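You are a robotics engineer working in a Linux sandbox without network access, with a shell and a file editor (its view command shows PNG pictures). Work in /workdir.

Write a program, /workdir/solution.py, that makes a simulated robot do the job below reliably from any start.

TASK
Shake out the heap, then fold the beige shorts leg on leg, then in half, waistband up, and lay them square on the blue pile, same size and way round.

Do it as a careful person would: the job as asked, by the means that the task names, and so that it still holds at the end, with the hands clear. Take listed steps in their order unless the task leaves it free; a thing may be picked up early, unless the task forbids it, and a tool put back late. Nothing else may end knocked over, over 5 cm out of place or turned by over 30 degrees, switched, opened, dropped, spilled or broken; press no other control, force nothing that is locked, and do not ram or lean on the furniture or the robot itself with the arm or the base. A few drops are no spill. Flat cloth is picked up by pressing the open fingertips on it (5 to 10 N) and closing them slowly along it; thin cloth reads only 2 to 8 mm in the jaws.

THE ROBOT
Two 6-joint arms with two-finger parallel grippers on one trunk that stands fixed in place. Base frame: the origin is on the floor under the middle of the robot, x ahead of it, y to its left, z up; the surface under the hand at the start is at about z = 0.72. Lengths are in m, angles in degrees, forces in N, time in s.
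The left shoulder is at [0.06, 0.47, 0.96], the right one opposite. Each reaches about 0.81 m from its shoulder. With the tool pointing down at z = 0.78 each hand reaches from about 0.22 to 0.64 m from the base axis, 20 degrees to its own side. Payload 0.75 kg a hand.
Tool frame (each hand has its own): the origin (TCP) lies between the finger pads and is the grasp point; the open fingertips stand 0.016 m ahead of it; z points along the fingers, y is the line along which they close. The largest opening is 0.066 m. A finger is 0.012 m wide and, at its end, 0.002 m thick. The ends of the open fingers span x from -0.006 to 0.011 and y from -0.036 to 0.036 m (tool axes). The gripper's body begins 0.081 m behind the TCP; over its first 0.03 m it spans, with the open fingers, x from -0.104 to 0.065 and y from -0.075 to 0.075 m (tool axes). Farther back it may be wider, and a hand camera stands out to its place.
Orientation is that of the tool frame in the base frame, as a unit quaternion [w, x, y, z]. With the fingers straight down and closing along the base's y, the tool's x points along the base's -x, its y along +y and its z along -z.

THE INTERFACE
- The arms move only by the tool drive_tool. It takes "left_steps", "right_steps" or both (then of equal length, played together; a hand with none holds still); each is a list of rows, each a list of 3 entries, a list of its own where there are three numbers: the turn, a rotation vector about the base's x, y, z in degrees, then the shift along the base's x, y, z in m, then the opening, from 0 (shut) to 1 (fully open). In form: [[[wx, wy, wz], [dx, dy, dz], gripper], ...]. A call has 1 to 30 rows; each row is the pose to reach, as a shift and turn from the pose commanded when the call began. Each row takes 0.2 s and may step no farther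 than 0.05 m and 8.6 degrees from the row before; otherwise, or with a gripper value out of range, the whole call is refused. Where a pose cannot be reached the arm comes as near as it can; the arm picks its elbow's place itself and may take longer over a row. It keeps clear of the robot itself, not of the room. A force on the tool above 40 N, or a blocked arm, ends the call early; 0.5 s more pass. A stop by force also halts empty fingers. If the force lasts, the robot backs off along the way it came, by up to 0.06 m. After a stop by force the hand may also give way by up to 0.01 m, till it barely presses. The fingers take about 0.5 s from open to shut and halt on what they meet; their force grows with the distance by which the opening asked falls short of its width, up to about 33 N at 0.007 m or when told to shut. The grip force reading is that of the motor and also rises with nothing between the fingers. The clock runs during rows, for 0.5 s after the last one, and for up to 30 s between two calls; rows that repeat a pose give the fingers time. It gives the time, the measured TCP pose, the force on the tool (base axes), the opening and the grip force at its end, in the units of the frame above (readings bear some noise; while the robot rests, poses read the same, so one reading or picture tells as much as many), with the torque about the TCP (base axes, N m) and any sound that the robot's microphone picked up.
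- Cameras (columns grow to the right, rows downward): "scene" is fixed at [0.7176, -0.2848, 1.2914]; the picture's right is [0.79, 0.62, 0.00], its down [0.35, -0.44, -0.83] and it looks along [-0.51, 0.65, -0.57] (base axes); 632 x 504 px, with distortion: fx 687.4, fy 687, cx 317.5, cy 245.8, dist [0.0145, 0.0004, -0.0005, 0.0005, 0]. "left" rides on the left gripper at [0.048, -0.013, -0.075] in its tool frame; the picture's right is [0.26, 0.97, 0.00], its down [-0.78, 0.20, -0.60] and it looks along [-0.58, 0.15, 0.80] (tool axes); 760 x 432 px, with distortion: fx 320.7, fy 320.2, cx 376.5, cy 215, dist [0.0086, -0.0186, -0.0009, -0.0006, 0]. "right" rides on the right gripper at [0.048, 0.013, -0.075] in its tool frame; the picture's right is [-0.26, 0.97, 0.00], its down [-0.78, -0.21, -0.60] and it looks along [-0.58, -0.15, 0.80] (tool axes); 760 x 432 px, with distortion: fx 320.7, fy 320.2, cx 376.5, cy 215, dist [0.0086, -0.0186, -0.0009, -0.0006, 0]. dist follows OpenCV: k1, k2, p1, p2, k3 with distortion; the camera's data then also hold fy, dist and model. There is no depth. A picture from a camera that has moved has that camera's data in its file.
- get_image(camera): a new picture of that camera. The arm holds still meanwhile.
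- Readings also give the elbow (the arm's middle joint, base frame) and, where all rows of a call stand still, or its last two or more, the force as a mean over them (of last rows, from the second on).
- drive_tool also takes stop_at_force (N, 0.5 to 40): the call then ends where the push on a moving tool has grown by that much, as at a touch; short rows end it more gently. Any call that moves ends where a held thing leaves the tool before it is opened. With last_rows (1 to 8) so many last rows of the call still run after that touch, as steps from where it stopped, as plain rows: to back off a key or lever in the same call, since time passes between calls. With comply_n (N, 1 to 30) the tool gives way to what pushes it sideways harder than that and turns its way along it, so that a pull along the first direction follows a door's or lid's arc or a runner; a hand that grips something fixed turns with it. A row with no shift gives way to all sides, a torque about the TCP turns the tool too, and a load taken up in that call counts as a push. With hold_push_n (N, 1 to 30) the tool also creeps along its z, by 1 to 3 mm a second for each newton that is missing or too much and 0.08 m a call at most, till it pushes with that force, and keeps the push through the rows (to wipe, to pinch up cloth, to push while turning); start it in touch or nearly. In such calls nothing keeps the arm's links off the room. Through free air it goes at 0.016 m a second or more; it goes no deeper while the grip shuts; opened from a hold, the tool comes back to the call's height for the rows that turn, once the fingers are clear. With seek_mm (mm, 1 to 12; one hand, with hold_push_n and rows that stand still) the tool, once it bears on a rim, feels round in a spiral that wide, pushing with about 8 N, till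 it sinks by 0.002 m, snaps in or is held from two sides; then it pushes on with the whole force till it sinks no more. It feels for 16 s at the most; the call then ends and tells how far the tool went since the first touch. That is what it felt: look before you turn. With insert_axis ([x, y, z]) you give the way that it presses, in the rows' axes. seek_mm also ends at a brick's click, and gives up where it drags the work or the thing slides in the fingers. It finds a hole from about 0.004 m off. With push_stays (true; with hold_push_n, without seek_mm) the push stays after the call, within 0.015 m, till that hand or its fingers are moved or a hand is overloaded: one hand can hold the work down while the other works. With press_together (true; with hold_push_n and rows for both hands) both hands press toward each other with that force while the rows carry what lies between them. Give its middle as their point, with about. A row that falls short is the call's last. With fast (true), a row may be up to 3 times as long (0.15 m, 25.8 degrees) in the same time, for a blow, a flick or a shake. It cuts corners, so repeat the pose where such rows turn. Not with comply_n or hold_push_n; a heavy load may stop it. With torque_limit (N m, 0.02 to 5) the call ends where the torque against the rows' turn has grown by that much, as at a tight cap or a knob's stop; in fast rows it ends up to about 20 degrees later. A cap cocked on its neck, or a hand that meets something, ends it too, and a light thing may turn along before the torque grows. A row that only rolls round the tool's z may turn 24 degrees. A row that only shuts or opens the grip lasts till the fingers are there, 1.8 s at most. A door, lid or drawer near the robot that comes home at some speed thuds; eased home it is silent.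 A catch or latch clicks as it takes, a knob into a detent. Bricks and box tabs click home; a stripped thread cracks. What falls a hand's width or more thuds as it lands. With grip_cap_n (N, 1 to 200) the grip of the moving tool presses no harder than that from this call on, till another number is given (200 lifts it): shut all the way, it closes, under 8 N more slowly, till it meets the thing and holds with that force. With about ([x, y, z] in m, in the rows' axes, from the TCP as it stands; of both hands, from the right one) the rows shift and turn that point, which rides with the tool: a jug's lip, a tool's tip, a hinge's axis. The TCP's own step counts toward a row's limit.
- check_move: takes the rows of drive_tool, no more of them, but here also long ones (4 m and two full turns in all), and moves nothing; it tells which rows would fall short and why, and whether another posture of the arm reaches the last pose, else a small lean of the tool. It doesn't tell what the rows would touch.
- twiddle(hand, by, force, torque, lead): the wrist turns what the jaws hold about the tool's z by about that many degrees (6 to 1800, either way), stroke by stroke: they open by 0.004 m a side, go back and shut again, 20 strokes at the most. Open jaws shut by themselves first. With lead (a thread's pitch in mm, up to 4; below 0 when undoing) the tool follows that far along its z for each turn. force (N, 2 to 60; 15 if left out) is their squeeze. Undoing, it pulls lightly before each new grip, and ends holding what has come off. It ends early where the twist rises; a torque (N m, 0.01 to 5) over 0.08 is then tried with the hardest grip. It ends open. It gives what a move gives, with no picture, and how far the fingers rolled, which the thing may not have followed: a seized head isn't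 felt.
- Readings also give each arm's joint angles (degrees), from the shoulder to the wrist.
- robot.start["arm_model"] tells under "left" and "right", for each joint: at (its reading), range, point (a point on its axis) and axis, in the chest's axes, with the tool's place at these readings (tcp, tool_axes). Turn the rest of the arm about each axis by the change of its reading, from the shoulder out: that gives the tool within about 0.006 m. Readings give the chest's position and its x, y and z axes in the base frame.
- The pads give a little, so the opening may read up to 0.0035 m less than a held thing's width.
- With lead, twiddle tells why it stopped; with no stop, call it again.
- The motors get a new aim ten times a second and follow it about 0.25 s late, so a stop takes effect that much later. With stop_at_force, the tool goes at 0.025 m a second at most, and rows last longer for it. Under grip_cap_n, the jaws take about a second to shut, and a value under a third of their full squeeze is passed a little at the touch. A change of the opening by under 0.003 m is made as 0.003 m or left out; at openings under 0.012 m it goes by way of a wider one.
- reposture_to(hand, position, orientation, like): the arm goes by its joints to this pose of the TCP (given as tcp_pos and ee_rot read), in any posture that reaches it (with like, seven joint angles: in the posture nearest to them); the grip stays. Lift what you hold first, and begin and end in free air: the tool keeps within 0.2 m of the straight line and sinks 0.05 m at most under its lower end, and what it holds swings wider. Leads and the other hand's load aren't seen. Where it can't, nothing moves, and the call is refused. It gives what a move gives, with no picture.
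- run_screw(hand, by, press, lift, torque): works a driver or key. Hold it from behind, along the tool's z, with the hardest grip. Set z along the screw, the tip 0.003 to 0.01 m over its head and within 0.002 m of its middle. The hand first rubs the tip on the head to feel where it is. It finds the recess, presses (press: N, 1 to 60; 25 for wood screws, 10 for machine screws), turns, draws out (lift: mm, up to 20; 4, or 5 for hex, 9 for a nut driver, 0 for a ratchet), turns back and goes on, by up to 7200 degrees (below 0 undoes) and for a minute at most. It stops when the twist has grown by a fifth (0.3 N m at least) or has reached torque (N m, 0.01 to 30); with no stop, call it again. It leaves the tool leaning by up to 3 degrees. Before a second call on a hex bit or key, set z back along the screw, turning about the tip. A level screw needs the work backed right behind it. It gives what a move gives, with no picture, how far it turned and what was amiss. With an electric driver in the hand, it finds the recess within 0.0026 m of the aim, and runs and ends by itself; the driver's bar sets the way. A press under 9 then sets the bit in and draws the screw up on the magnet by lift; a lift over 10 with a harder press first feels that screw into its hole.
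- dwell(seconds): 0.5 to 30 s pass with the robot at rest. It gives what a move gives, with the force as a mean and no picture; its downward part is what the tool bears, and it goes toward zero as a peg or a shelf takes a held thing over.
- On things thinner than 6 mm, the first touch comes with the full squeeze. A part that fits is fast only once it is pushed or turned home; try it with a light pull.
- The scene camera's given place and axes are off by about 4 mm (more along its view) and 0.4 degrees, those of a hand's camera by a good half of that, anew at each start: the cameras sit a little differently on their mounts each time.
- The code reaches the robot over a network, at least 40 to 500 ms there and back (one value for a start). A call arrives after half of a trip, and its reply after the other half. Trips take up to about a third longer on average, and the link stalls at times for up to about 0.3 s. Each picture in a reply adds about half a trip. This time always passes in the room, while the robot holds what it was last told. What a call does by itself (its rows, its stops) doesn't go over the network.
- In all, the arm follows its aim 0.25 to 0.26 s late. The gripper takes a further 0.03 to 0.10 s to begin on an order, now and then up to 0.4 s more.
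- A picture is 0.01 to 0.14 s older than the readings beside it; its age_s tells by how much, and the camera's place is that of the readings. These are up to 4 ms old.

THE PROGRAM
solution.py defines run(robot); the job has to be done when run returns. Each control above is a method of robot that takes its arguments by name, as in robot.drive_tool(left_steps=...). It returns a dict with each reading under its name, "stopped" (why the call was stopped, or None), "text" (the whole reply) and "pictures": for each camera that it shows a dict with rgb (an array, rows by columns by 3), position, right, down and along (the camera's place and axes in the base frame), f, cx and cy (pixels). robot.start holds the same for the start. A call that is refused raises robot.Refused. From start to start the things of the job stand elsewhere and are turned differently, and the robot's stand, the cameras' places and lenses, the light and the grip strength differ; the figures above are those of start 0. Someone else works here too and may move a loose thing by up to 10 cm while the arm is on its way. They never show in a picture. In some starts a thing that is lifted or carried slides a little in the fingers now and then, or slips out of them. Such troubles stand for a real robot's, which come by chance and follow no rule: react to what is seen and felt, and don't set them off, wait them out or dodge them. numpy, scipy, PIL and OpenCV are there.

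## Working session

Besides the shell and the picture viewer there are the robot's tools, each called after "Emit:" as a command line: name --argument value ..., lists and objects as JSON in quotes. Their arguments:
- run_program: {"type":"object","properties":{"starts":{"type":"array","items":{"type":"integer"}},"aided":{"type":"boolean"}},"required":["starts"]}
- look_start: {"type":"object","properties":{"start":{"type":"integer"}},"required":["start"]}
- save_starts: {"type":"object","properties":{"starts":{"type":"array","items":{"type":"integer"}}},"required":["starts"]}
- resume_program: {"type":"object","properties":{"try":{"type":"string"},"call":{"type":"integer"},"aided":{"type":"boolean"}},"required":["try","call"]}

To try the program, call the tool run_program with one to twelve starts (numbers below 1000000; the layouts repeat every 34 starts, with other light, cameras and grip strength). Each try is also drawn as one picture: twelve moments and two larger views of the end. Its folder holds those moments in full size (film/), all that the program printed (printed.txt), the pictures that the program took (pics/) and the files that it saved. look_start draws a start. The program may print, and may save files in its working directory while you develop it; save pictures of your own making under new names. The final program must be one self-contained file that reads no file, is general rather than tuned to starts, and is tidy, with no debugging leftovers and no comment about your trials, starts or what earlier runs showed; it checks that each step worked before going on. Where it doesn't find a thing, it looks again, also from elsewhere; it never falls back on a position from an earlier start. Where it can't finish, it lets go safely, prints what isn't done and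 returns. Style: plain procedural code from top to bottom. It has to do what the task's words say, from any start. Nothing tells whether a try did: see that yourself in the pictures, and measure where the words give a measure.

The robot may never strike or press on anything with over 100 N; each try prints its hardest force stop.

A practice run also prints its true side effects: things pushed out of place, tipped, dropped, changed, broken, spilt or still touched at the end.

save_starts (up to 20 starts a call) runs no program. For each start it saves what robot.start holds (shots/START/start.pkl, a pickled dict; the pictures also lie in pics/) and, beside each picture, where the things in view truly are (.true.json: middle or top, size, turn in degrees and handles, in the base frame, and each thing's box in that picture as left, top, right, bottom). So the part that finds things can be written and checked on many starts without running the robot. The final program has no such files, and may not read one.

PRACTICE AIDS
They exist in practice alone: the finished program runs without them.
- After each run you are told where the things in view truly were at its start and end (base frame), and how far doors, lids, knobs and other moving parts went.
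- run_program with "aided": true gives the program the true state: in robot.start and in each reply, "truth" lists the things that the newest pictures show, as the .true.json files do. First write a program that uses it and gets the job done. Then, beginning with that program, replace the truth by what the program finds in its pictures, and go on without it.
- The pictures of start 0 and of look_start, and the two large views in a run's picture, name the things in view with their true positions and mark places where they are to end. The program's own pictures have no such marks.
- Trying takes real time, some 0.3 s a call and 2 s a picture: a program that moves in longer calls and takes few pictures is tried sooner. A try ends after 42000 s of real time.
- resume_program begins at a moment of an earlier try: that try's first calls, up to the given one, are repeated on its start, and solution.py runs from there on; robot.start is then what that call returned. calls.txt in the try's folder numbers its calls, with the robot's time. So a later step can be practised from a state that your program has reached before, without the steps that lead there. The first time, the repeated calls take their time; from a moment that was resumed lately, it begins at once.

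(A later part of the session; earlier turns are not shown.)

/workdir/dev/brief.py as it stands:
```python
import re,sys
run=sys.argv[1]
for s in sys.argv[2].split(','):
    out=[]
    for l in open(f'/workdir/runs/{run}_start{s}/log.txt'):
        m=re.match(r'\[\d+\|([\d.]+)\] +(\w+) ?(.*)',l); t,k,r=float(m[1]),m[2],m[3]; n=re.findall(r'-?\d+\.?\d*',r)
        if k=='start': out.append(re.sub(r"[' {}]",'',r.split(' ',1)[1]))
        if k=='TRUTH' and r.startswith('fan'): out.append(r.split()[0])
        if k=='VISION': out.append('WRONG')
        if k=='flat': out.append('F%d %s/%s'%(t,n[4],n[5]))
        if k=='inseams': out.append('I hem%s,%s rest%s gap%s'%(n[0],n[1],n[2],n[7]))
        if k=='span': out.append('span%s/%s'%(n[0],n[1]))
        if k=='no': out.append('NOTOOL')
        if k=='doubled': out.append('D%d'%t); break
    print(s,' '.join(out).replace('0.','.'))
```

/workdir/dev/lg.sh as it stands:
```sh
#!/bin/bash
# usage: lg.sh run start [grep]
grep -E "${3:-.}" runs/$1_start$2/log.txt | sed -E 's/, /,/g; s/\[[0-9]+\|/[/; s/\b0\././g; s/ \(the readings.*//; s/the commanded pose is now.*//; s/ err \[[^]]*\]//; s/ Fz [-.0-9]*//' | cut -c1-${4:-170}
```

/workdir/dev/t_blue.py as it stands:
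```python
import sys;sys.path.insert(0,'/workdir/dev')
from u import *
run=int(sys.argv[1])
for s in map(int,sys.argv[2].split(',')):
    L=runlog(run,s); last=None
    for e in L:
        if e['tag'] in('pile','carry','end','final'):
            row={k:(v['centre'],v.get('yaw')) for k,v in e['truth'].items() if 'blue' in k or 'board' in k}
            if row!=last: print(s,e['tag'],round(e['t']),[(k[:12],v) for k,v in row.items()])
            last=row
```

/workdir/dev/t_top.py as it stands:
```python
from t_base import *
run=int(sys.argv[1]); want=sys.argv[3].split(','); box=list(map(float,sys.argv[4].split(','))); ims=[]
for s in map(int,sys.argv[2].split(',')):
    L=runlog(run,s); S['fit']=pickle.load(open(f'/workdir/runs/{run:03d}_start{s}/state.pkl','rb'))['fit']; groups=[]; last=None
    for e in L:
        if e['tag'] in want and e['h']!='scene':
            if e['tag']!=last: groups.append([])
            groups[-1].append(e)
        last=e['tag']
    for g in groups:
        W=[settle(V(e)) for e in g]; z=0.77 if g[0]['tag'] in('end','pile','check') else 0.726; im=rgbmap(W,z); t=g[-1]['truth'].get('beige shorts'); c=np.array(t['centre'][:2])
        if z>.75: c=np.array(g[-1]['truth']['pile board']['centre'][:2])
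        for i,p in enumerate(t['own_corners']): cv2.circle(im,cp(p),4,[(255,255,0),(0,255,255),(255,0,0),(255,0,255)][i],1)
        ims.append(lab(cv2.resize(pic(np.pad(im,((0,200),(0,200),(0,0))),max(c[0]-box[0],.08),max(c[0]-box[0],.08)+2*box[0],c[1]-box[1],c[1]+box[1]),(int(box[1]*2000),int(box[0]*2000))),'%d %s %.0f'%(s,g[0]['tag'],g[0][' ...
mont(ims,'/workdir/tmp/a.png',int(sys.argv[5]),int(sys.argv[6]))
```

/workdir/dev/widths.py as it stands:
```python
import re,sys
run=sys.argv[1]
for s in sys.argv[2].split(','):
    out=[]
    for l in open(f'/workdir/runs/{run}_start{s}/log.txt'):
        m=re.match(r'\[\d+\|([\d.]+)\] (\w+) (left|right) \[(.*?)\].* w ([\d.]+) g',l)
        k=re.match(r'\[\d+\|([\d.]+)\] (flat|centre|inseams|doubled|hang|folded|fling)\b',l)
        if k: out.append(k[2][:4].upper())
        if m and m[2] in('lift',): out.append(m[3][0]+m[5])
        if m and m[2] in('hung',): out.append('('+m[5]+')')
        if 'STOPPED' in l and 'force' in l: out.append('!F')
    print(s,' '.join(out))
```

Emit:
run_program --starts '[0,1,6,8,12,14,10,21,3,5,17,27]' --aided true

```text
start 0: the program ran to its end; ended at 221 s after 145 calls; force stops 0; side effects: none; picture: runs/021_start0/film.png
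truly, at the start (base frame, m): beige shorts middle [0.449, 0.131, 0.753], its own corners (two of the hem, then the upper outer ends) [[0.403, 0.141, 0.721], [0.412, 0.012, 0.721], [0.517, 0.013, 0.726], [0.542, 0.161, 0.722]], the middle of its top edge [0.469, 0.055, 0.721], 18% lying open; folded blue shorts middle [0.417, 0.541, 0.752], turned -74.0 degrees; folded blue shorts middle [0.42, 0.548, 0.736], turned -77.0 degrees; pile board middle [0.419, 0.547, 0.724], turned -76.0 degrees; work basket middle [0.552, -0.249, 0.765], turned -9.0 degrees
truly, at the end (base frame, m): beige shorts middle [0.366, 0.537, 0.771], its own corners (two of the hem, then the upper outer ends) [[0.5, 0.44, 0.778], [0.484, 0.449, 0.789], [0.533, 0.558, 0.769], [0.516, 0.51, 0.776]], the middle of its top edge [0.462, 0.691, 0.789], 29% lying open
Not done: the folded shorts lie 4 cm off the pile.

start 1: the program ran to its end; ended at 234 s after 146 calls; force stops 0; side effects: none; picture: runs/021_start1/film.png
truly, at the start (base frame, m): beige shorts middle [0.411, 0.089, 0.753], its own corners (two of the hem, then the upper outer ends) [[0.457, 0.079, 0.721], [0.448, 0.209, 0.721], [0.343, 0.207, 0.726], [0.318, 0.059, 0.722]], the middle of its top edge [0.391, 0.165, 0.721], 18% lying open; folded blue shorts middle [0.401, 0.532, 0.752], turned -90.0 degrees; work basket middle [0.597, -0.237, 0.765], turned -16.0 degrees; folded blue shorts middle [0.407, 0.538, 0.736], turned -93.0 degrees; pile board middle [0.405, 0.537, 0.724], turned -92.0 degrees
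truly, at the end (base frame, m): beige shorts middle [0.395, 0.517, 0.773], its own corners (two of the hem, then the upper outer ends) [[0.459, 0.425, 0.771], [0.471, 0.44, 0.764], [0.553, 0.53, 0.77], [0.539, 0.472, 0.779]], the middle of its top edge [0.528, 0.648, 0.768], 30% lying open
Not done: the folded shorts lie 4 cm off the pile.

start 6: the program ran to its end; ended at 196 s after 96 calls; force stops 0; side effects: none; picture: runs/021_start6/film.png
truly, at the start (base frame, m): beige shorts middle [0.411, 0.189, 0.753], its own corners (two of the hem, then the upper outer ends) [[0.457, 0.179, 0.721], [0.448, 0.309, 0.721], [0.343, 0.307, 0.726], [0.318, 0.159, 0.722]], the middle of its top edge [0.391, 0.265, 0.721], 18% lying open; work basket middle [0.573, -0.131, 0.765], turned -9.0 degrees; folded blue shorts middle [0.401, 0.631, 0.752], turned -74.0 degrees; pile board middle [0.403, 0.637, 0.724], turned -75.0 degrees; folded blue shorts middle [0.404, 0.638, 0.736], turned -76.0 degrees
truly, at the end (base frame, m): beige shorts middle [0.421, 0.225, 0.73], its own corners (two of the hem, then the upper outer ends) [[0.375, 0.439, 0.747], [0.3, 0.344, 0.735], [0.44, -0.003, 0.735], [0.412, 0.005, 0.739]], the middle of its top edge [0.58, 0.046, 0.755], 40% lying open
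Not done: dev stop.

start 8: the program ran to its end; ended at 165 s after 103 calls; force stops 0; side effects: none; picture: runs/021_start8/film.png
truly, at the start (base frame, m): beige shorts middle [0.449, 0.081, 0.753], its own corners (two of the hem, then the upper outer ends) [[0.403, 0.091, 0.721], [0.412, -0.039, 0.721], [0.517, -0.037, 0.726], [0.542, 0.111, 0.722]], the middle of its top edge [0.469, 0.005, 0.721], 18% lying open; folded blue shorts middle [0.391, 0.533, 0.752], turned -85.0 degrees; folded blue shorts middle [0.396, 0.54, 0.736], turned -88.0 degrees; pile board middle [0.394, 0.539, 0.724], turned -87.0 degrees; work basket middle [0.58, -0.293, 0.765], turned 5.0 degrees
truly, at the end (base frame, m): beige shorts middle [0.447, 0.106, 0.727], its own corners (two of the hem, then the upper outer ends) [[0.257, 0.301, 0.731], [0.263, 0.316, 0.723], [0.447, -0.122, 0.737], [0.436, -0.118, 0.744]], the middle of its top edge [0.606, -0.097, 0.738], 49% lying open; pile board middle [0.394, 0.539, 0.724], turned -87.0 degrees; folded blue shorts middle [0.391, 0.533, 0.752], turned -85.0 degrees; folded blue shorts middle [0.396, 0.54, 0.736], turned -88.0 degrees
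Not done: dev stop.

start 12: the program ran to its end; ended at 172 s after 111 calls; force stops 3, the hardest at 46 N; side effects: none; picture: runs/021_start12/film.png
truly, at the start (base frame, m): beige shorts middle [0.449, 0.031, 0.753], its own corners (two of the hem, then the upper outer ends) [[0.403, 0.041, 0.721], [0.412, -0.088, 0.721], [0.517, -0.087, 0.726], [0.542, 0.061, 0.722]], the middle of its top edge [0.469, -0.045, 0.721], 18% lying open; folded blue shorts middle [0.403, 0.417, 0.752], turned -100.0 degrees; work basket middle [0.649, -0.315, 0.765], turned -17.0 degrees; folded blue shorts middle [0.41, 0.422, 0.736], turned -103.0 degrees; pile board middle [0.408, 0.421, 0.724], turned -101.0 degrees
truly, at the end (base frame, m): beige shorts middle [0.426, -0.026, 0.728], its own corners (two of the hem, then the upper outer ends) [[0.375, 0.253, 0.729], [0.366, 0.233, 0.722], [0.351, -0.245, 0.735], [0.298, -0.209, 0.738]], the middle of its top edge [0.47, -0.262, 0.734], 49% lying open; work basket middle [0.649, -0.315, 0.765], turned -17.0 degrees; folded blue shorts middle [0.403, 0.417, 0.752], turned -100.0 degrees; pile board middle [0.408, 0.421, 0.724], turned -101.0 degrees; folded blue shorts middle [0.41, 0.422, 0.736], turned -103.0 degrees
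Not done: dev stop.

start 14: the program ran to its end; ended at 217 s after 132 calls; force stops 0; side effects: none; picture: runs/021_start14/film.png
truly, at the start (base frame, m): beige shorts middle [0.461, 0.089, 0.753], its own corners (two of the hem, then the upper outer ends) [[0.507, 0.079, 0.721], [0.498, 0.209, 0.721], [0.393, 0.207, 0.726], [0.368, 0.059, 0.722]], the middle of its top edge [0.441, 0.165, 0.721], 18% lying open; folded blue shorts middle [0.412, 0.513, 0.752], turned -83.0 degrees; folded blue shorts middle [0.416, 0.519, 0.736], turned -86.0 degrees; pile board middle [0.415, 0.518, 0.724], turned -84.0 degrees
truly, at the end (base frame, m): beige shorts middle [0.382, 0.513, 0.771], its own corners (two of the hem, then the upper outer ends) [[0.506, 0.398, 0.775], [0.478, 0.403, 0.78], [0.544, 0.518, 0.761], [0.533, 0.475, 0.783]], the middle of its top edge [0.489, 0.655, 0.786], 30% lying open

start 10: the program ran to its end; ended at 228 s after 143 calls; force stops 0; side effects: none; picture: runs/021_start10/film.png
truly, at the start (base frame, m): beige shorts middle [0.461, 0.039, 0.753], its own corners (two of the hem, then the upper outer ends) [[0.507, 0.029, 0.721], [0.498, 0.159, 0.721], [0.393, 0.157, 0.726], [0.368, 0.009, 0.722]], the middle of its top edge [0.441, 0.115, 0.721], 18% lying open; work basket middle [0.59, -0.285, 0.765], turned -9.0 degrees; folded blue shorts middle [0.421, 0.46, 0.752], turned -89.0 degrees
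truly, at the end (base frame, m): beige shorts middle [0.393, 0.488, 0.772], its own corners (two of the hem, then the upper outer ends) [[0.474, 0.334, 0.765], [0.475, 0.367, 0.774], [0.535, 0.457, 0.765], [0.524, 0.445, 0.784]], the middle of its top edge [0.512, 0.628, 0.771], 31% lying open; work basket middle [0.593, -0.299, 0.765], turned -7.0 degrees

start 21: the program ran to its end; ended at 177 s after 96 calls; force stops 0; side effects: none; picture: runs/021_start21/film.png
truly, at the start (base frame, m): beige shorts middle [0.399, 0.181, 0.753], its own corners (two of the hem, then the upper outer ends) [[0.353, 0.191, 0.721], [0.362, 0.062, 0.721], [0.467, 0.063, 0.726], [0.492, 0.211, 0.722]], the middle of its top edge [0.419, 0.105, 0.721], 18% lying open; work basket middle [0.529, -0.188, 0.765], turned 8.0 degrees; folded blue shorts middle [0.408, 0.644, 0.752], turned -92.0 degrees; folded blue shorts middle [0.414, 0.649, 0.736], turned -95.0 degrees; pile board middle [0.412, 0.649, 0.724], turned -94.0 degrees
truly, at the end (base frame, m): beige shorts middle [0.408, 0.185, 0.731], its own corners (two of the hem, then the upper outer ends) [[0.389, 0.401, 0.742], [0.251, 0.399, 0.722], [0.426, -0.024, 0.722], [0.383, -0.05, 0.726]], the middle of its top edge [0.558, -0.006, 0.724], 47% lying open
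Not done: dev stop.

start 3: the program ran to its end; ended at 114 s after 70 calls; force stops 0; side effects: none; picture: runs/021_start3/film.png
truly, at the start (base frame, m): beige shorts middle [0.449, -0.019, 0.753], its own corners (two of the hem, then the upper outer ends) [[0.403, -0.009, 0.721], [0.412, -0.139, 0.721], [0.517, -0.137, 0.726], [0.542, 0.011, 0.722]], the middle of its top edge [0.469, -0.095, 0.721], 18% lying open; work basket middle [0.638, -0.421, 0.765], turned -3.0 degrees; folded blue shorts middle [0.458, 0.425, 0.752], turned -75.0 degrees
truly, at the end (base frame, m): beige shorts middle [0.473, 0.1, 0.74], its own corners (two of the hem, then the upper outer ends) [[0.486, 0.019, 0.722], [0.435, 0.133, 0.728], [0.399, -0.084, 0.728], [0.38, 0.077, 0.727]], the middle of its top edge [0.422, -0.033, 0.728], 25% lying open; folded blue shorts middle [0.458, 0.425, 0.752], turned -75.0 degrees; folded blue shorts middle [0.461, 0.432, 0.736], turned -77.0 degrees; pile board middle [0.46, 0.431, 0.724], turned -76.0 degrees
Not done: dev stop.

start 5: the program ran to its end; ended at 128 s after 81 calls; force stops 0; side effects: none; picture: runs/021_start5/film.png
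truly, at the start (base frame, m): beige shorts middle [0.449, -0.019, 0.753], its own corners (two of the hem, then the upper outer ends) [[0.403, -0.009, 0.721], [0.412, -0.139, 0.721], [0.517, -0.137, 0.726], [0.542, 0.011, 0.722]], the middle of its top edge [0.469, -0.095, 0.721], 18% lying open; folded blue shorts middle [0.441, 0.371, 0.752], turned -110.0 degrees; pile board middle [0.447, 0.375, 0.724], turned -111.0 degrees; folded blue shorts middle [0.449, 0.375, 0.736], turned -112.0 degrees
truly, at the end (base frame, m): beige shorts middle [0.429, 0.111, 0.744], its own corners (two of the hem, then the upper outer ends) [[0.367, 0.063, 0.767], [0.25, 0.249, 0.721], [0.484, 0.168, 0.721], [0.639, 0.11, 0.741]], the middle of its top edge [0.529, 0.055, 0.726], 33% lying open
Not done: dev stop.

start 17: the program ran to its end; ended at 119 s after 77 calls; force stops 0; side effects: none; picture: runs/021_start17/film.png
truly, at the start (base frame, m): beige shorts middle [0.461, -0.061, 0.753], its own corners (two of the hem, then the upper outer ends) [[0.507, -0.071, 0.721], [0.498, 0.059, 0.721], [0.393, 0.057, 0.726], [0.368, -0.091, 0.722]], the middle of its top edge [0.441, 0.015, 0.721], 18% lying open; folded blue shorts middle [0.387, 0.389, 0.752], turned -101.0 degrees; folded blue shorts middle [0.393, 0.394, 0.736], turned -103.0 degrees; pile board middle [0.392, 0.394, 0.724], turned -102.0 degrees
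truly, at the end (base frame, m): beige shorts middle [0.418, 0.172, 0.746], its own corners (two of the hem, then the upper outer ends) [[0.245, 0.094, 0.722], [0.216, 0.306, 0.743], [0.481, 0.212, 0.752], [0.511, 0.292, 0.735]], the middle of its top edge [0.491, 0.144, 0.744], 32% lying open
Not done: dev stop.

start 27: the program ran to its end; ended at 208 s after 136 calls; force stops 0; side effects: none; picture: runs/021_start27/film.png
truly, at the start (base frame, m): beige shorts middle [0.411, 0.039, 0.753], its own corners (two of the hem, then the upper outer ends) [[0.457, 0.029, 0.721], [0.448, 0.159, 0.721], [0.343, 0.157, 0.726], [0.318, 0.009, 0.722]], the middle of its top edge [0.391, 0.115, 0.721], 18% lying open; work basket middle [0.56, -0.316, 0.765], turned 7.0 degrees
truly, at the end (base frame, m): beige shorts middle [0.382, 0.516, 0.771], its own corners (two of the hem, then the upper outer ends) [[0.472, 0.398, 0.745], [0.492, 0.41, 0.771], [0.552, 0.5, 0.755], [0.536, 0.495, 0.789]], the middle of its top edge [0.5, 0.671, 0.774], 30% lying open; work basket middle [0.56, -0.316, 0.765], turned 7.0 degrees
Not done: the folded shorts differ from the size of the pile by 7 cm.
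```

```bash
cd /workdir; A=0,1,6,8,12,14,10,21,3,5,17,27; python3 dev/brief.py 021 $A | cut -c1-330; python3 dev/widths.py 021 $A; python3 dev/t_blue.py 21 0,1,14,10,27 | awk '{print $1,$2,$3,$7,$8,$9,$10}' | paste -sd' '; cd dev; python3 t_top.py 21 0,1,14,10,27,8,12,6,21 doubled,folded,end 0.27,0.33 6 320
```

```text
0 OPEN_B:1.0,LEAST_B:0,OPEN_N:.8,LEAST_N:0 fan3 F70 .356/.969 F96 .377/.916 I hem.695,.191 rest.12 gap.054 I hem.662,.186 rest.18 gap.034 span.423/.408 D144
1 OPEN_B:.8,LEAST_B:0,OPEN_N:.72,LEAST_N:90 fan3 F70 .379/.949 F95 .381/.976 I hem.696,.193 rest.12 gap.014 span.398/.386 D142
6 OPEN_B:1.0,LEAST_B:0,OPEN_N:1.0,LEAST_N:0 fan3 F90 .364/.957 F122 .374/.929 I hem.656,.165 rest.12 gap.004 span.377/.36 D187
8 OPEN_B:.72,LEAST_B:90,OPEN_N:.8,LEAST_N:0 fan3 F74 .36/.872 F98 .368/.894 I hem.709,.133 rest.12 gap.042 I hem.675,.129 rest.18 gap.028 span.422/.407 D148
12 OPEN_B:1.0,LEAST_B:0,OPEN_N:.72,LEAST_N:90 fan3 F71 .344/.949 F95 .384/.982 I hem.668,.079 rest.12 gap.01 span.408/.388 D141
14 OPEN_B:.72,LEAST_B:90,OPEN_N:1.0,LEAST_N:0 fan3 F72 .347/.966 F98 .365/.968 I hem.689,.135 rest.12 gap.026 span.413/.392 D147
10 OPEN_B:.8,LEAST_B:0,OPEN_N:.8,LEAST_N:0 fan3 F72 .353/.97 F97 .377/.98 I hem.696,.11 rest.12 gap.02 span.42/.407 D145
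21 OPEN_B:.8,LEAST_B:0,OPEN_N:.72,LEAST_N:90 fan3 F88 .383/.977 F116 .38/.971 I hem.676,.185 rest.12 gap.004 span.398/.376 D170
3 OPEN_B:1.0,LEAST_B:0,OPEN_N:1.0,LEAST_N:0 WRONG fan3 F91 .356/.945
5 OPEN_B:.8,LEAST_B:0,OPEN_N:.8,LEAST_N:0 fan3 fan16 fan26 fan3 fan16 fan26 fan3 WRONG F127 .243/.312
17 OPEN_B:1.0,LEAST_B:0,OPEN_N:.72,LEAST_N:90 fan3 fan16 fan26 fan3 fan16 fan26 fan3 fan16 fan26
27 OPEN_B:.72,LEAST_B:50,OPEN_N:1.0,LEAST_N:0 fan3 F69 .369/.977 F93 .378/.967 I hem.707,.104 rest.12 gap.036 I hem.674,.097 rest.18 gap.022 span.428/.408 D142
0 l4.9 HANG r3.1 FLIN FLAT l6.8 r4.0 FLIN FLAT CENT r5.2 INSE INSE l3.4 (3.4) (5.0) DOUB l10.4 r6.7 (10.1) (6.5) FOLD l7.6
1 l2.9 HANG r2.0 FLIN FLAT l6.1 r3.8 FLIN FLAT CENT r6.4 INSE l3.8 (4.1) (2.3) DOUB l6.1 r4.3 r7.0 (6.1) (6.4) FOLD l0.0
6 l2.9 HANG r3.1 FLIN FLAT l3.8 r4.0 FLIN FLAT CENT r5.5 INSE l3.8 (3.8) (5.5) DOUB DOUB DOUB
8 l6.8 HANG r1.9 FLIN FLAT l4.2 r4.6 FLIN FLAT CENT r4.6 INSE INSE l3.4 (3.4) (4.6) DOUB l1.9 r3.8
12 l3.2 HANG r1.9 FLIN FLAT l3.5 r1.9 FLIN FLAT CENT r4.6 INSE l4.1 (4.1) (4.6) DOUB DOUB !F DOUB !F !F l4.6 r0.0
14 l2.6 HANG r2.9 FLIN FLAT l3.2 r3.2 FLIN FLAT CENT r4.1 INSE l3.8 (3.8) (4.1) DOUB l3.5 r9.3 l7.0 (7.0) (8.4) FOLD
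10 l2.9 HANG r2.9 FLIN FLAT l7.2 r3.5 FLIN FLAT CENT r2.9 INSE l3.5 (3.5) (2.9) DOUB l5.8 r6.1 (4.6) (5.8) FOLD l3.5
21 l3.0 HANG r1.9 FLIN FLAT l3.0 r4.3 FLIN FLAT CENT r6.6 INSE l3.8 (3.8) (6.6) DOUB DOUB DOUB
3 l0.0 l4.8 HANG r2.2 FLIN FLAT l0.6 r3.8
5 l2.9 HANG HANG HANG r3.4 FLIN FLAT
17 l2.7 HANG HANG HANG
27 l2.5 HANG r2.3 FLIN FLAT l4.2 r4.4 FLIN FLAT CENT r6.3 INSE INSE l4.0 (4.0) (6.3) DOUB l3.4 r5.7 l7.6 (7.3) (5.5) FOLD
0 pile 139 ([0.417, 0.541, 0.752], -74.0)), 0 carry 180 ([0.416, 0.541, 0.752], -74.0)), 0 carry 183 ([0.394, 0.541, 0.752], -70.0)), 0 carry 184 ([0.393, 0.541, 0.752], -70.0)), 0 carry 209 ([0.394, 0.541, 0.752], -70.0)), 1 pile 137 ([0.401, 0.532, 0.752], -90.0)), 1 carry 201 ([0.401, 0.532, 0.752], -90.0)), 1 carry 204 ([0.401, 0.533, 0.752], -90.0)), 14 pile 142 ([0.412, 0.513, 0.752], -83.0)), 14 carry 198 ([0.411, 0.513, 0.752], -83.0)), 10 pile 140 ([0.421, 0.46, 0.752], -89.0)), 10 carry 184 ([0.421, 0.46, 0.752], -89.0)), 10 carry 190 ([0.421, 0.461, 0.752], -89.0)), 10 carry 194 ([0.42, 0.461, 0.752], -89.0)), 10 carry 217 ([0.421, 0.461, 0.752], -89.0)), 27 pile 137 ([0.385, 0.529, 0.752], -91.0)), 27 carry 196 ([0.385, 0.53, 0.752], -91.0)), 27 carry 198 ([0.384, 0.53, 0.752], -91.0)),
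```

View /workdir/tmp/a.png

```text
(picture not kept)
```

```bash
cd /workdir; for s in 8 12 6 21; do echo == $s; dev/lg.sh 021 $s 'place|ridge|no tool|STOPPED|track|] doubled|press|shut|lift|laid' 150 | awk '/laid left/{p=1} p' | head -26; done
```

```text
== 8
[137.2] laid left [.53,.298,.753] r [-.3,-1.4,.0] w 3.4 g 15.7
[137.2] laid right [.574,-.107,.771] r [-2.8,-.4,-.2] w 4.6 g 15.1
[137.2] place [.57,.15,100.0]
[148.0] ridge left [.552,.168] 0 0
[148.0] ridge right [.334,.139] 90 32
[148.0] doubled [.571,.17,97.388] [[.0,.0],[.0,.282]] true [[.186,.274],[.189,.275],[-.281,.17],[-.277,.176],[-.284,.008]]
[151.6] track [.0,.0] .988
[151.6] track [.0,2.0] .989
[155.2] press left [.552,.167,.74] r [1.1,-1.0,.1] w 47.1 g .2
[155.2] press right [.339,.135,.742] r [.9,-1.7,-.4] w 47.5 g .1
[158.0] shut left [.548,.165,.74] r [1.0,-.8,.1] w 4.9 g 16.3
[158.0] shut right [.345,.135,.743] r [1.3,-2.2,.2] w 3.4 g 25.1
[160.1] lift left [.539,.173,.76] r [-1.2,1.9,-.0] w 1.9 g 13.7
[160.1] lift right [.34,.126,.76] r [-.3,.4,.5] w 3.8 g 15.8
[160.1] ridge left [.542,.167] 0 0
[160.1] ridge right [.331,.139] 20 40
[164.8] STOPPED None row 6 (row 6: the arm would meet the robot's body; short by .011 m and .0 degrees) [4,6]
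== 12
[130.5] laid left [.529,.149,.754] r [-.7,-1.3,1.1] w 4.1 g 14.8
[130.5] laid right [.44,-.229,.76] r [.4,-1.6,-.5] w 4.6 g 12.8
[130.5] place [.52,.0,80.0]
[141.3] ridge left [.517,-.0] 0 28
[141.3] ridge right [.287,.048] 0 0
[141.3] doubled [.536,-.004,78.071] [[-.0,-.0],[.0,.274]] true [[.21,.247],[.188,.25],[-.285,.148],[-.262,.206],[-.277,.026]]
[143.6] STOPPED None row 7 (row 7: the arm would meet the other arm; short by .014 m and 10.0 degrees) [12,14]
[144.4] STOPPED None row 1 (row 1: the arm would meet the other arm; short by .029 m and 12.0 degrees) row 1 (row 1: the arm would meet the other arm;
[146.6] ridge left [.52,.0] 0 28
[146.6] ridge right [.285,.052] 0 0
[146.6] doubled [.538,-.004,77.605] [[-.0,-.0],[-.0,.278]] true [[.207,.251],[.185,.254],[-.288,.148],[-.265,.206],[-.278,.026]]
[149.0] STOPPED stopped in row 8 (left hand): the force on the tool passed its limit at 41 N
[150.1] STOPPED None row 2 (row 2: the arm would meet the other arm; short by .008 m and 3.0 degrees) row 2 (row 2: the arm would meet the other arm; 
[152.3] ridge left [.52,-.001] 0 28
[152.3] ridge right [.287,.051] 0 0
[152.3] doubled [.538,-.005,77.606] [[-.0,-.0],[.0,.276]] true [[.208,.251],[.185,.254],[-.287,.148],[-.264,.206],[-.277,.026]]
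[154.9] STOPPED stopped in row 9 (left hand): the force on the tool passed its limit at 46 N
[157.1] STOPPED stopped in row 7 (left hand): the arm was blocked (hand on the other arm); 
[158.0] track [2.0,-2.0] .927
[158.0] track [.0,.0] .992
[161.3] STOPPED stopped in row 5 (right hand): the force on the tool passed its limit at 40 N
[163.6] press left [.534,.025,.736] r [.3,-1.0,-.2] w 65.9 g .1
[163.6] press right [.365,.025,.768] r [-.8,-.3,1.7] w 65.9 g .0
[167.7] shut left [.535,.028,.737] r [.2,-1.0,-1.1] w 4.3 g 33.0
[167.7] shut right [.362,.023,.763] r [.3,-.2,.1] w .0 g 25.7
[169.3] lift left [.527,.032,.758] r [-.9,.9,-.4] w 4.6 g 14.5
== 6
[174.4] laid left [.432,.424,.76] r [.2,-1.6,.0] w 3.9 g 14.7
[174.4] laid right [.535,.067,.804] r [-3.0,-1.3,.2] w 5.3 g 14.4
[174.4] place [.5,.285,110.0]
[187.9] ridge left [.511,.268] 0 0
[187.9] ridge right [.348,.219] 90 None
[187.9] doubled [.53,.274,106.659] [[.0,.0],[.0,.242]] true [[.203,.101],[.133,.2],[-.24,.165],[-.224,.19],[-.233,.017]]
[187.9] no tool {'left': array([.511,.268]),'right': array([.348,.219])}
[190.8] ridge left [.516,.253] 0 0
[190.8] ridge right [.352,.204] 90 None
[190.8] doubled [.534,.259,106.658] [[.0,.0],[-.0,.242]] true [[.218,.101],[.149,.2],[-.224,.165],[-.208,.19],[-.217,.017]]
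[190.8] no tool {'left': array([.516,.253]),'right': array([.352,.204])}
[193.9] ridge left [.495,.305] 0 0
[193.9] ridge right [.346,.26] 90 None
[193.9] doubled [.517,.311,106.791] [[.0,.004],[-.0,.23]] true [[.163,.099],[.094,.198],[-.279,.164],[-.263,.189],[-.272,.016]]
[193.9] no tool {'left': array([.495,.305]),'right': array([.346,.26 ])}
== 21
[158.2] laid left [.465,.385,.756] r [.3,-1.7,-.1] w 4.0 g 14.6
[158.2] laid right [.539,.005,.776] r [.3,-3.1,-.7] w 2.9 g 13.8
[158.2] place [.52,.24,105.0]
[170.9] ridge left [.499,.26] 0 0
[170.9] ridge right [.335,.217] 90 None
[170.9] doubled [.519,.266,105.006] [[.0,.002],[.0,.236]] true [[.164,.091],[.198,.225],[-.256,.165],[-.27,.213],[-.273,.033]]
[170.9] no tool {'left': array([.499,.26 ]),'right': array([.335,.217])}
[173.4] ridge left [.498,.263] 0 0
[173.4] ridge right [.335,.218] 90 None
[173.4] doubled [.517,.268,105.599] [[.0,.0],[.0,.234]] true [[.162,.087],[.197,.221],[-.257,.166],[-.271,.214],[-.276,.034]]
[173.4] no tool {'left': array([.498,.263]),'right': array([.335,.218])}
[175.9] ridge left [.498,.262] 0 0
[175.9] ridge right [.335,.218] 90 None
[175.9] doubled [.518,.268,105.159] [[.0,.002],[.0,.236]] true [[.162,.09],[.196,.224],[-.258,.166],[-.271,.214],[-.275,.034]]
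[175.9] no tool {'left': array([.498,.262]),'right': array([.335,.218])}
```

```bash
cd /workdir; for s in 0 14 10 27 1; do echo == $s; dev/lg.sh 021 $s 'place|ridge|STOPPED|] doubled|over|] folded|towed|stacked|span' 175 | awk '/doubled/{p=1} p' | head -19; done
```

```text
== 0
[144.1] doubled [.575,.177,96.659] [[.0,-.002],[-.0,.276]] true [[.191,.193],[.188,.274],[-.284,.162],[-.249,.198],[-.272,.016]]
[161.4] span .223 .211
[165.3] STOPPED None row 16 (row 16: the arm can't take that pose from this posture; short by .011 m and .0 degrees) [4,6,8,13,17]
[165.3] over left [.518,.337,.762] r [.0,.0,.0] w 6.3 g 12.6
[165.3] over right [.391,.159,.762] r [.0,.0,.0] w 6.5 g 20.0
[165.3] place [.505,.385,-35.0]
[170.5] folded [.536,.185,-45.5] oversize [.011,-.021] gap .011 A [.025,.023]
[177.7] towed .0 aim [.562,.58,-51.017] hand [.563,.577,.799] guess [.562,.425,-51.017] seen [.574,.429,-37.017] grip [-.098,.112]
[179.5] towed .0 aim [.428,.611,-7.147] hand [.433,.606,.808] guess [.516,.483,-7.147] seen [.558,.493,-5.147] grip [-.135,.101]
[182.8] towed .001 aim [.316,.585,13.82] hand [.321,.582,.815] guess [.476,.516,13.82] seen [.482,.548,11.82] grip [-.151,.066]
[184.5] towed .007 aim [.248,.573,15.214] hand [.252,.571,.817] guess [.415,.546,15.214] seen [.417,.536,16.214] grip [-.149,.079]
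[185.6] towed .004 aim [.245,.579,14.661] hand [.249,.577,.817] guess [.413,.538,14.661] seen [.415,.534,15.661] grip [-.148,.086]
[194.3] stacked [-.014,-.019,7.624] .039
[209.2] towed .024 aim [.252,.604,17.715] hand [.251,.603,.806] guess [.39,.532,17.715] seen [.414,.536,14.715] grip [-.14,.106]
[210.3] towed .004 aim [.247,.607,14.381] hand [.244,.605,.807] guess [.407,.538,14.381] seen [.413,.54,13.381] grip [-.149,.103]
[213.3] STOPPED stopped in row 6 (left hand): the arm was blocked (arm near the robot's body); 
[214.5] STOPPED None row 3 (row 3: the arm would meet the robot's body; short by .005 m and .0 degrees) [3,5,8]
[220.9] stacked [-.024,-.015,5.345] .041
== 14
[147.4] doubled [.575,.163,94.694] [[-.0,-.004],[.0,.272]] true [[.201,.284],[.17,.29],[-.288,.149],[-.257,.205],[-.253,.034]]
[157.7] STOPPED stopped in row 4 (left hand): the held thing left the tool; 
[161.4] ridge left [.551,.161] 0 4
[171.9] STOPPED stopped in row 5 (left hand): the held thing left the tool; 
[180.6] span .203 .201
[184.9] STOPPED None row 17 (row 17: the arm can't take that pose from this posture; short by .005 m and .0 degrees) [4,7,9,14,18]
[184.9] over left [.505,.304,.771] r [.0,.0,.0] w 7.0 g 12.2
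[184.9] over right [.383,.138,.762] r [.0,.0,.0] w 8.1 g 12.0
[184.9] place [.505,.355,-40.0]
[189.8] folded [.532,.152,-38.0] oversize [.001,-.005] gap .009 A [.007,.009]
[198.0] towed .0 aim [.53,.526,-43.817] hand [.531,.521,.802] guess [.537,.369,-43.817] seen [.527,.375,-40.817] grip [-.092,.113]
[201.2] towed .0 aim [.438,.607,-19.703] hand [.44,.603,.806] guess [.489,.465,-19.703] seen [.513,.463,-16.703] grip [-.11,.113]
[203.0] towed .002 aim [.336,.591,5.038] hand [.341,.592,.81] guess [.461,.489,5.038] seen [.473,.511,3.038] grip [-.127,.087]
[205.8] towed .011 aim [.277,.597,8.221] hand [.283,.596,.815] guess [.422,.528,8.221] seen [.422,.516,7.221] grip [-.127,.097]
[206.9] towed .003 aim [.275,.602,6.912] hand [.281,.601,.815] guess [.419,.52,6.912] seen [.419,.516,6.912] grip [-.127,.101]
[216.0] stacked [-.013,-.008,3.572] .024
== 10
[145.0] doubled [.586,.123,84.695] [[.0,-.002],[-.0,.268]] true [[.168,.264],[.171,.256],[-.265,.162],[-.256,.176],[-.253,.009]]
[155.7] STOPPED stopped in row 4 (left hand): the held thing left the tool; 
[165.7] span .213 .201
[170.0] STOPPED None row 16 (row 16: the arm can't take that pose from this posture; short by .031 m and .0 degrees) [4,6,8,13,17]
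[170.0] over left [.492,.251,.78] r [.0,.0,.0] w 4.3 g 12.1
[170.0] over right [.39,.049,.766] r [.0,.0,.0] w 5.5 g 13.2
[170.0] place [.445,.295,-20.0]
[175.0] folded [.537,.092,-35.0] oversize [.009,-.002] gap .007 A [.058,.027]
[176.4] STOPPED None row 1 (row 1: the arm can't take that pose from this posture; short by .025 m and 15.0 degrees) [2,3,4,5,6,7,8,9,10]
[183.8] towed .0 aim [.516,.471,-44.646] hand [.516,.464,.804] guess [.529,.301,-44.646] seen [.533,.301,-40.646] grip [-.119,.113]
[187.2] towed .0 aim [.425,.559,-23.761] hand [.428,.551,.811] guess [.491,.4,-23.761] seen [.525,.402,-15.761] grip [-.134,.117]
[189.6] towed .002 aim [.3,.527,9.221] hand [.305,.524,.817] guess [.456,.43,9.221] seen [.464,.452,12.221] grip [-.14,.104]
[192.4] towed .019 aim [.271,.58,3.504] hand [.272,.575,.816] guess [.417,.479,3.504] seen [.415,.469,4.504] grip [-.134,.117]
[193.5] towed .009 aim [.273,.588,1.876] hand [.275,.581,.817] guess [.413,.468,1.876] seen [.415,.464,2.876] grip [-.134,.123]
[202.7] stacked [-.003,-.003,5.876] .019
[217.2] towed .011 aim [.277,.581,3.459] hand [.275,.58,.806] guess [.405,.47,3.459] seen [.411,.462,3.459] grip [-.128,.126]
[218.3] towed .005 aim [.278,.593,.702] hand [.274,.591,.806] guess [.404,.467,.702] seen [.41,.463,-1.298] grip [-.139,.125]
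[227.3] stacked [-.012,-.002,3.702] .022
== 27
[142.0] doubled [.588,.151,94.868] [[.0,.0],[.0,.278]] true [[.194,.255],[.184,.279],[-.286,.18],[-.268,.19],[-.282,.01]]
[151.2] STOPPED stopped in row 3 (left hand): the held thing left the tool; 
[154.8] ridge left [.559,.149] 0 8
[171.1] span .212 .212
[175.6] STOPPED None row 16 (row 16: the arm can't take that pose from this posture; short by .022 m and 1.0 degrees) [4,6,8,13,17]
[175.6] over left [.513,.299,.764] r [.0,.0,.0] w 7.1 g 18.2
[175.6] over right [.382,.13,.771] r [.0,.0,.0] w 5.0 g 12.7
[175.6] place [.49,.355,-35.0]
[180.5] folded [.545,.179,-50.0] oversize [.069,.055] gap .02 A [.026,.108]
[181.8] STOPPED None row 1 (row 1: the arm can't take that pose from this posture; short by .028 m and 16.0 degrees) [2,3,4,5,6,7,8,9,10]
[183.0] STOPPED None row 1 (row 1: the arm can't take that pose from this posture; short by .033 m and 16.0 degrees) [2,3,4,5,6,7,8,9]
[183.8] STOPPED None row 1 (row 1: the arm can't take that pose from this posture; short by .029 m and 11.0 degrees) [3,4,5,6,7,8,9]
[188.0] towed .0 aim [.53,.532,-57.731] hand [.516,.298,.755] guess [.528,.177,-57.731] seen [.54,.181,-49.731] grip [-.104,.057]
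[192.6] towed .0 aim [.518,.553,-54.478] hand [.523,.549,.804] guess [.537,.431,-54.478] seen [.533,.435,-45.478] grip [-.088,.073]
[196.0] towed .0 aim [.377,.589,-12.858] hand [.384,.585,.812] guess [.456,.493,-12.858] seen [.49,.501,-10.858] grip [-.119,.063]
[197.8] towed .002 aim [.266,.602,-1.156] hand [.275,.598,.816] guess [.393,.533,-1.156] seen [.393,.541,-1.156] grip [-.119,.055]
[198.8] towed .009 aim [.268,.6,-.704] hand [.276,.597,.816] guess [.394,.54,-.704] seen [.392,.542,-2.704] grip [-.119,.049]
[207.6] stacked [-.005,-.005,-.156] .005
== 1
[142.4] doubled [.531,.205,101.868] [[.0,.004],[.0,.238]] true [[.171,.11],[.204,.227],[-.229,.173],[-.246,.203],[-.27,.024]]
[152.0] STOPPED stopped in row 3 (left hand): the held thing left the tool; 
[156.0] ridge right [.343,.166] 30 44
[178.5] span .175 .165
[182.6] STOPPED None row 16 (row 16: the arm can't take that pose from this posture; short by .008 m and .0 degrees) [4,6,8,13,17]
[182.6] over left [.491,.288,.769] r [.0,.0,.0] w 5.5 g 12.6
[182.6] over right [.394,.147,.765] r [.0,.0,.0] w 6.4 g 22.5
[182.6] place [.49,.355,-35.0]
[187.8] folded [.52,.145,-50.0] oversize [.035,-.016] gap .017 A [.032,.027]
[189.0] STOPPED None row 1 (row 1: the arm can't take that pose from this posture; short by .03 m and 16.0 degrees) [2,3,4,5,6,7,8,9,10]
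[196.2] towed .0 aim [.555,.531,-62.677] hand [.556,.526,.808] guess [.549,.382,-62.677] seen [.585,.39,-47.677] grip [-.12,.07]
[199.8] towed .0 aim [.434,.594,-24.664] hand [.437,.588,.808] guess [.517,.474,-24.664] seen [.537,.486,-17.664] grip [-.126,.067]
[201.4] towed .001 aim [.329,.563,2.733] hand [.336,.558,.813] guess [.465,.497,2.733] seen [.473,.527,.733] grip [-.137,.033]
[204.4] towed .006 aim [.273,.571,-.418] hand [.278,.567,.816] guess [.414,.533,-.418] seen [.42,.535,8.582] grip [-.136,.052]
[205.6] towed .02 aim [.27,.595,2.224] hand [.272,.59,.816] guess [.411,.543,2.224] seen [.415,.533,.224] grip [-.142,.058]
[214.4] stacked [-.002,-.005,10.786] .036
[219.8] STOPPED None row 2 (row 2: the arm would meet the robot's body; short by .012 m and .0 degrees) [2,3]
[220.6] STOPPED None row 1 (row 1: the arm would meet the robot's body; short by .025 m and 1.0 degrees) [2]
[221.3] STOPPED None row 1 (row 1: the arm would meet the robot's body; short by .024 m and .0 degrees) [3]
```

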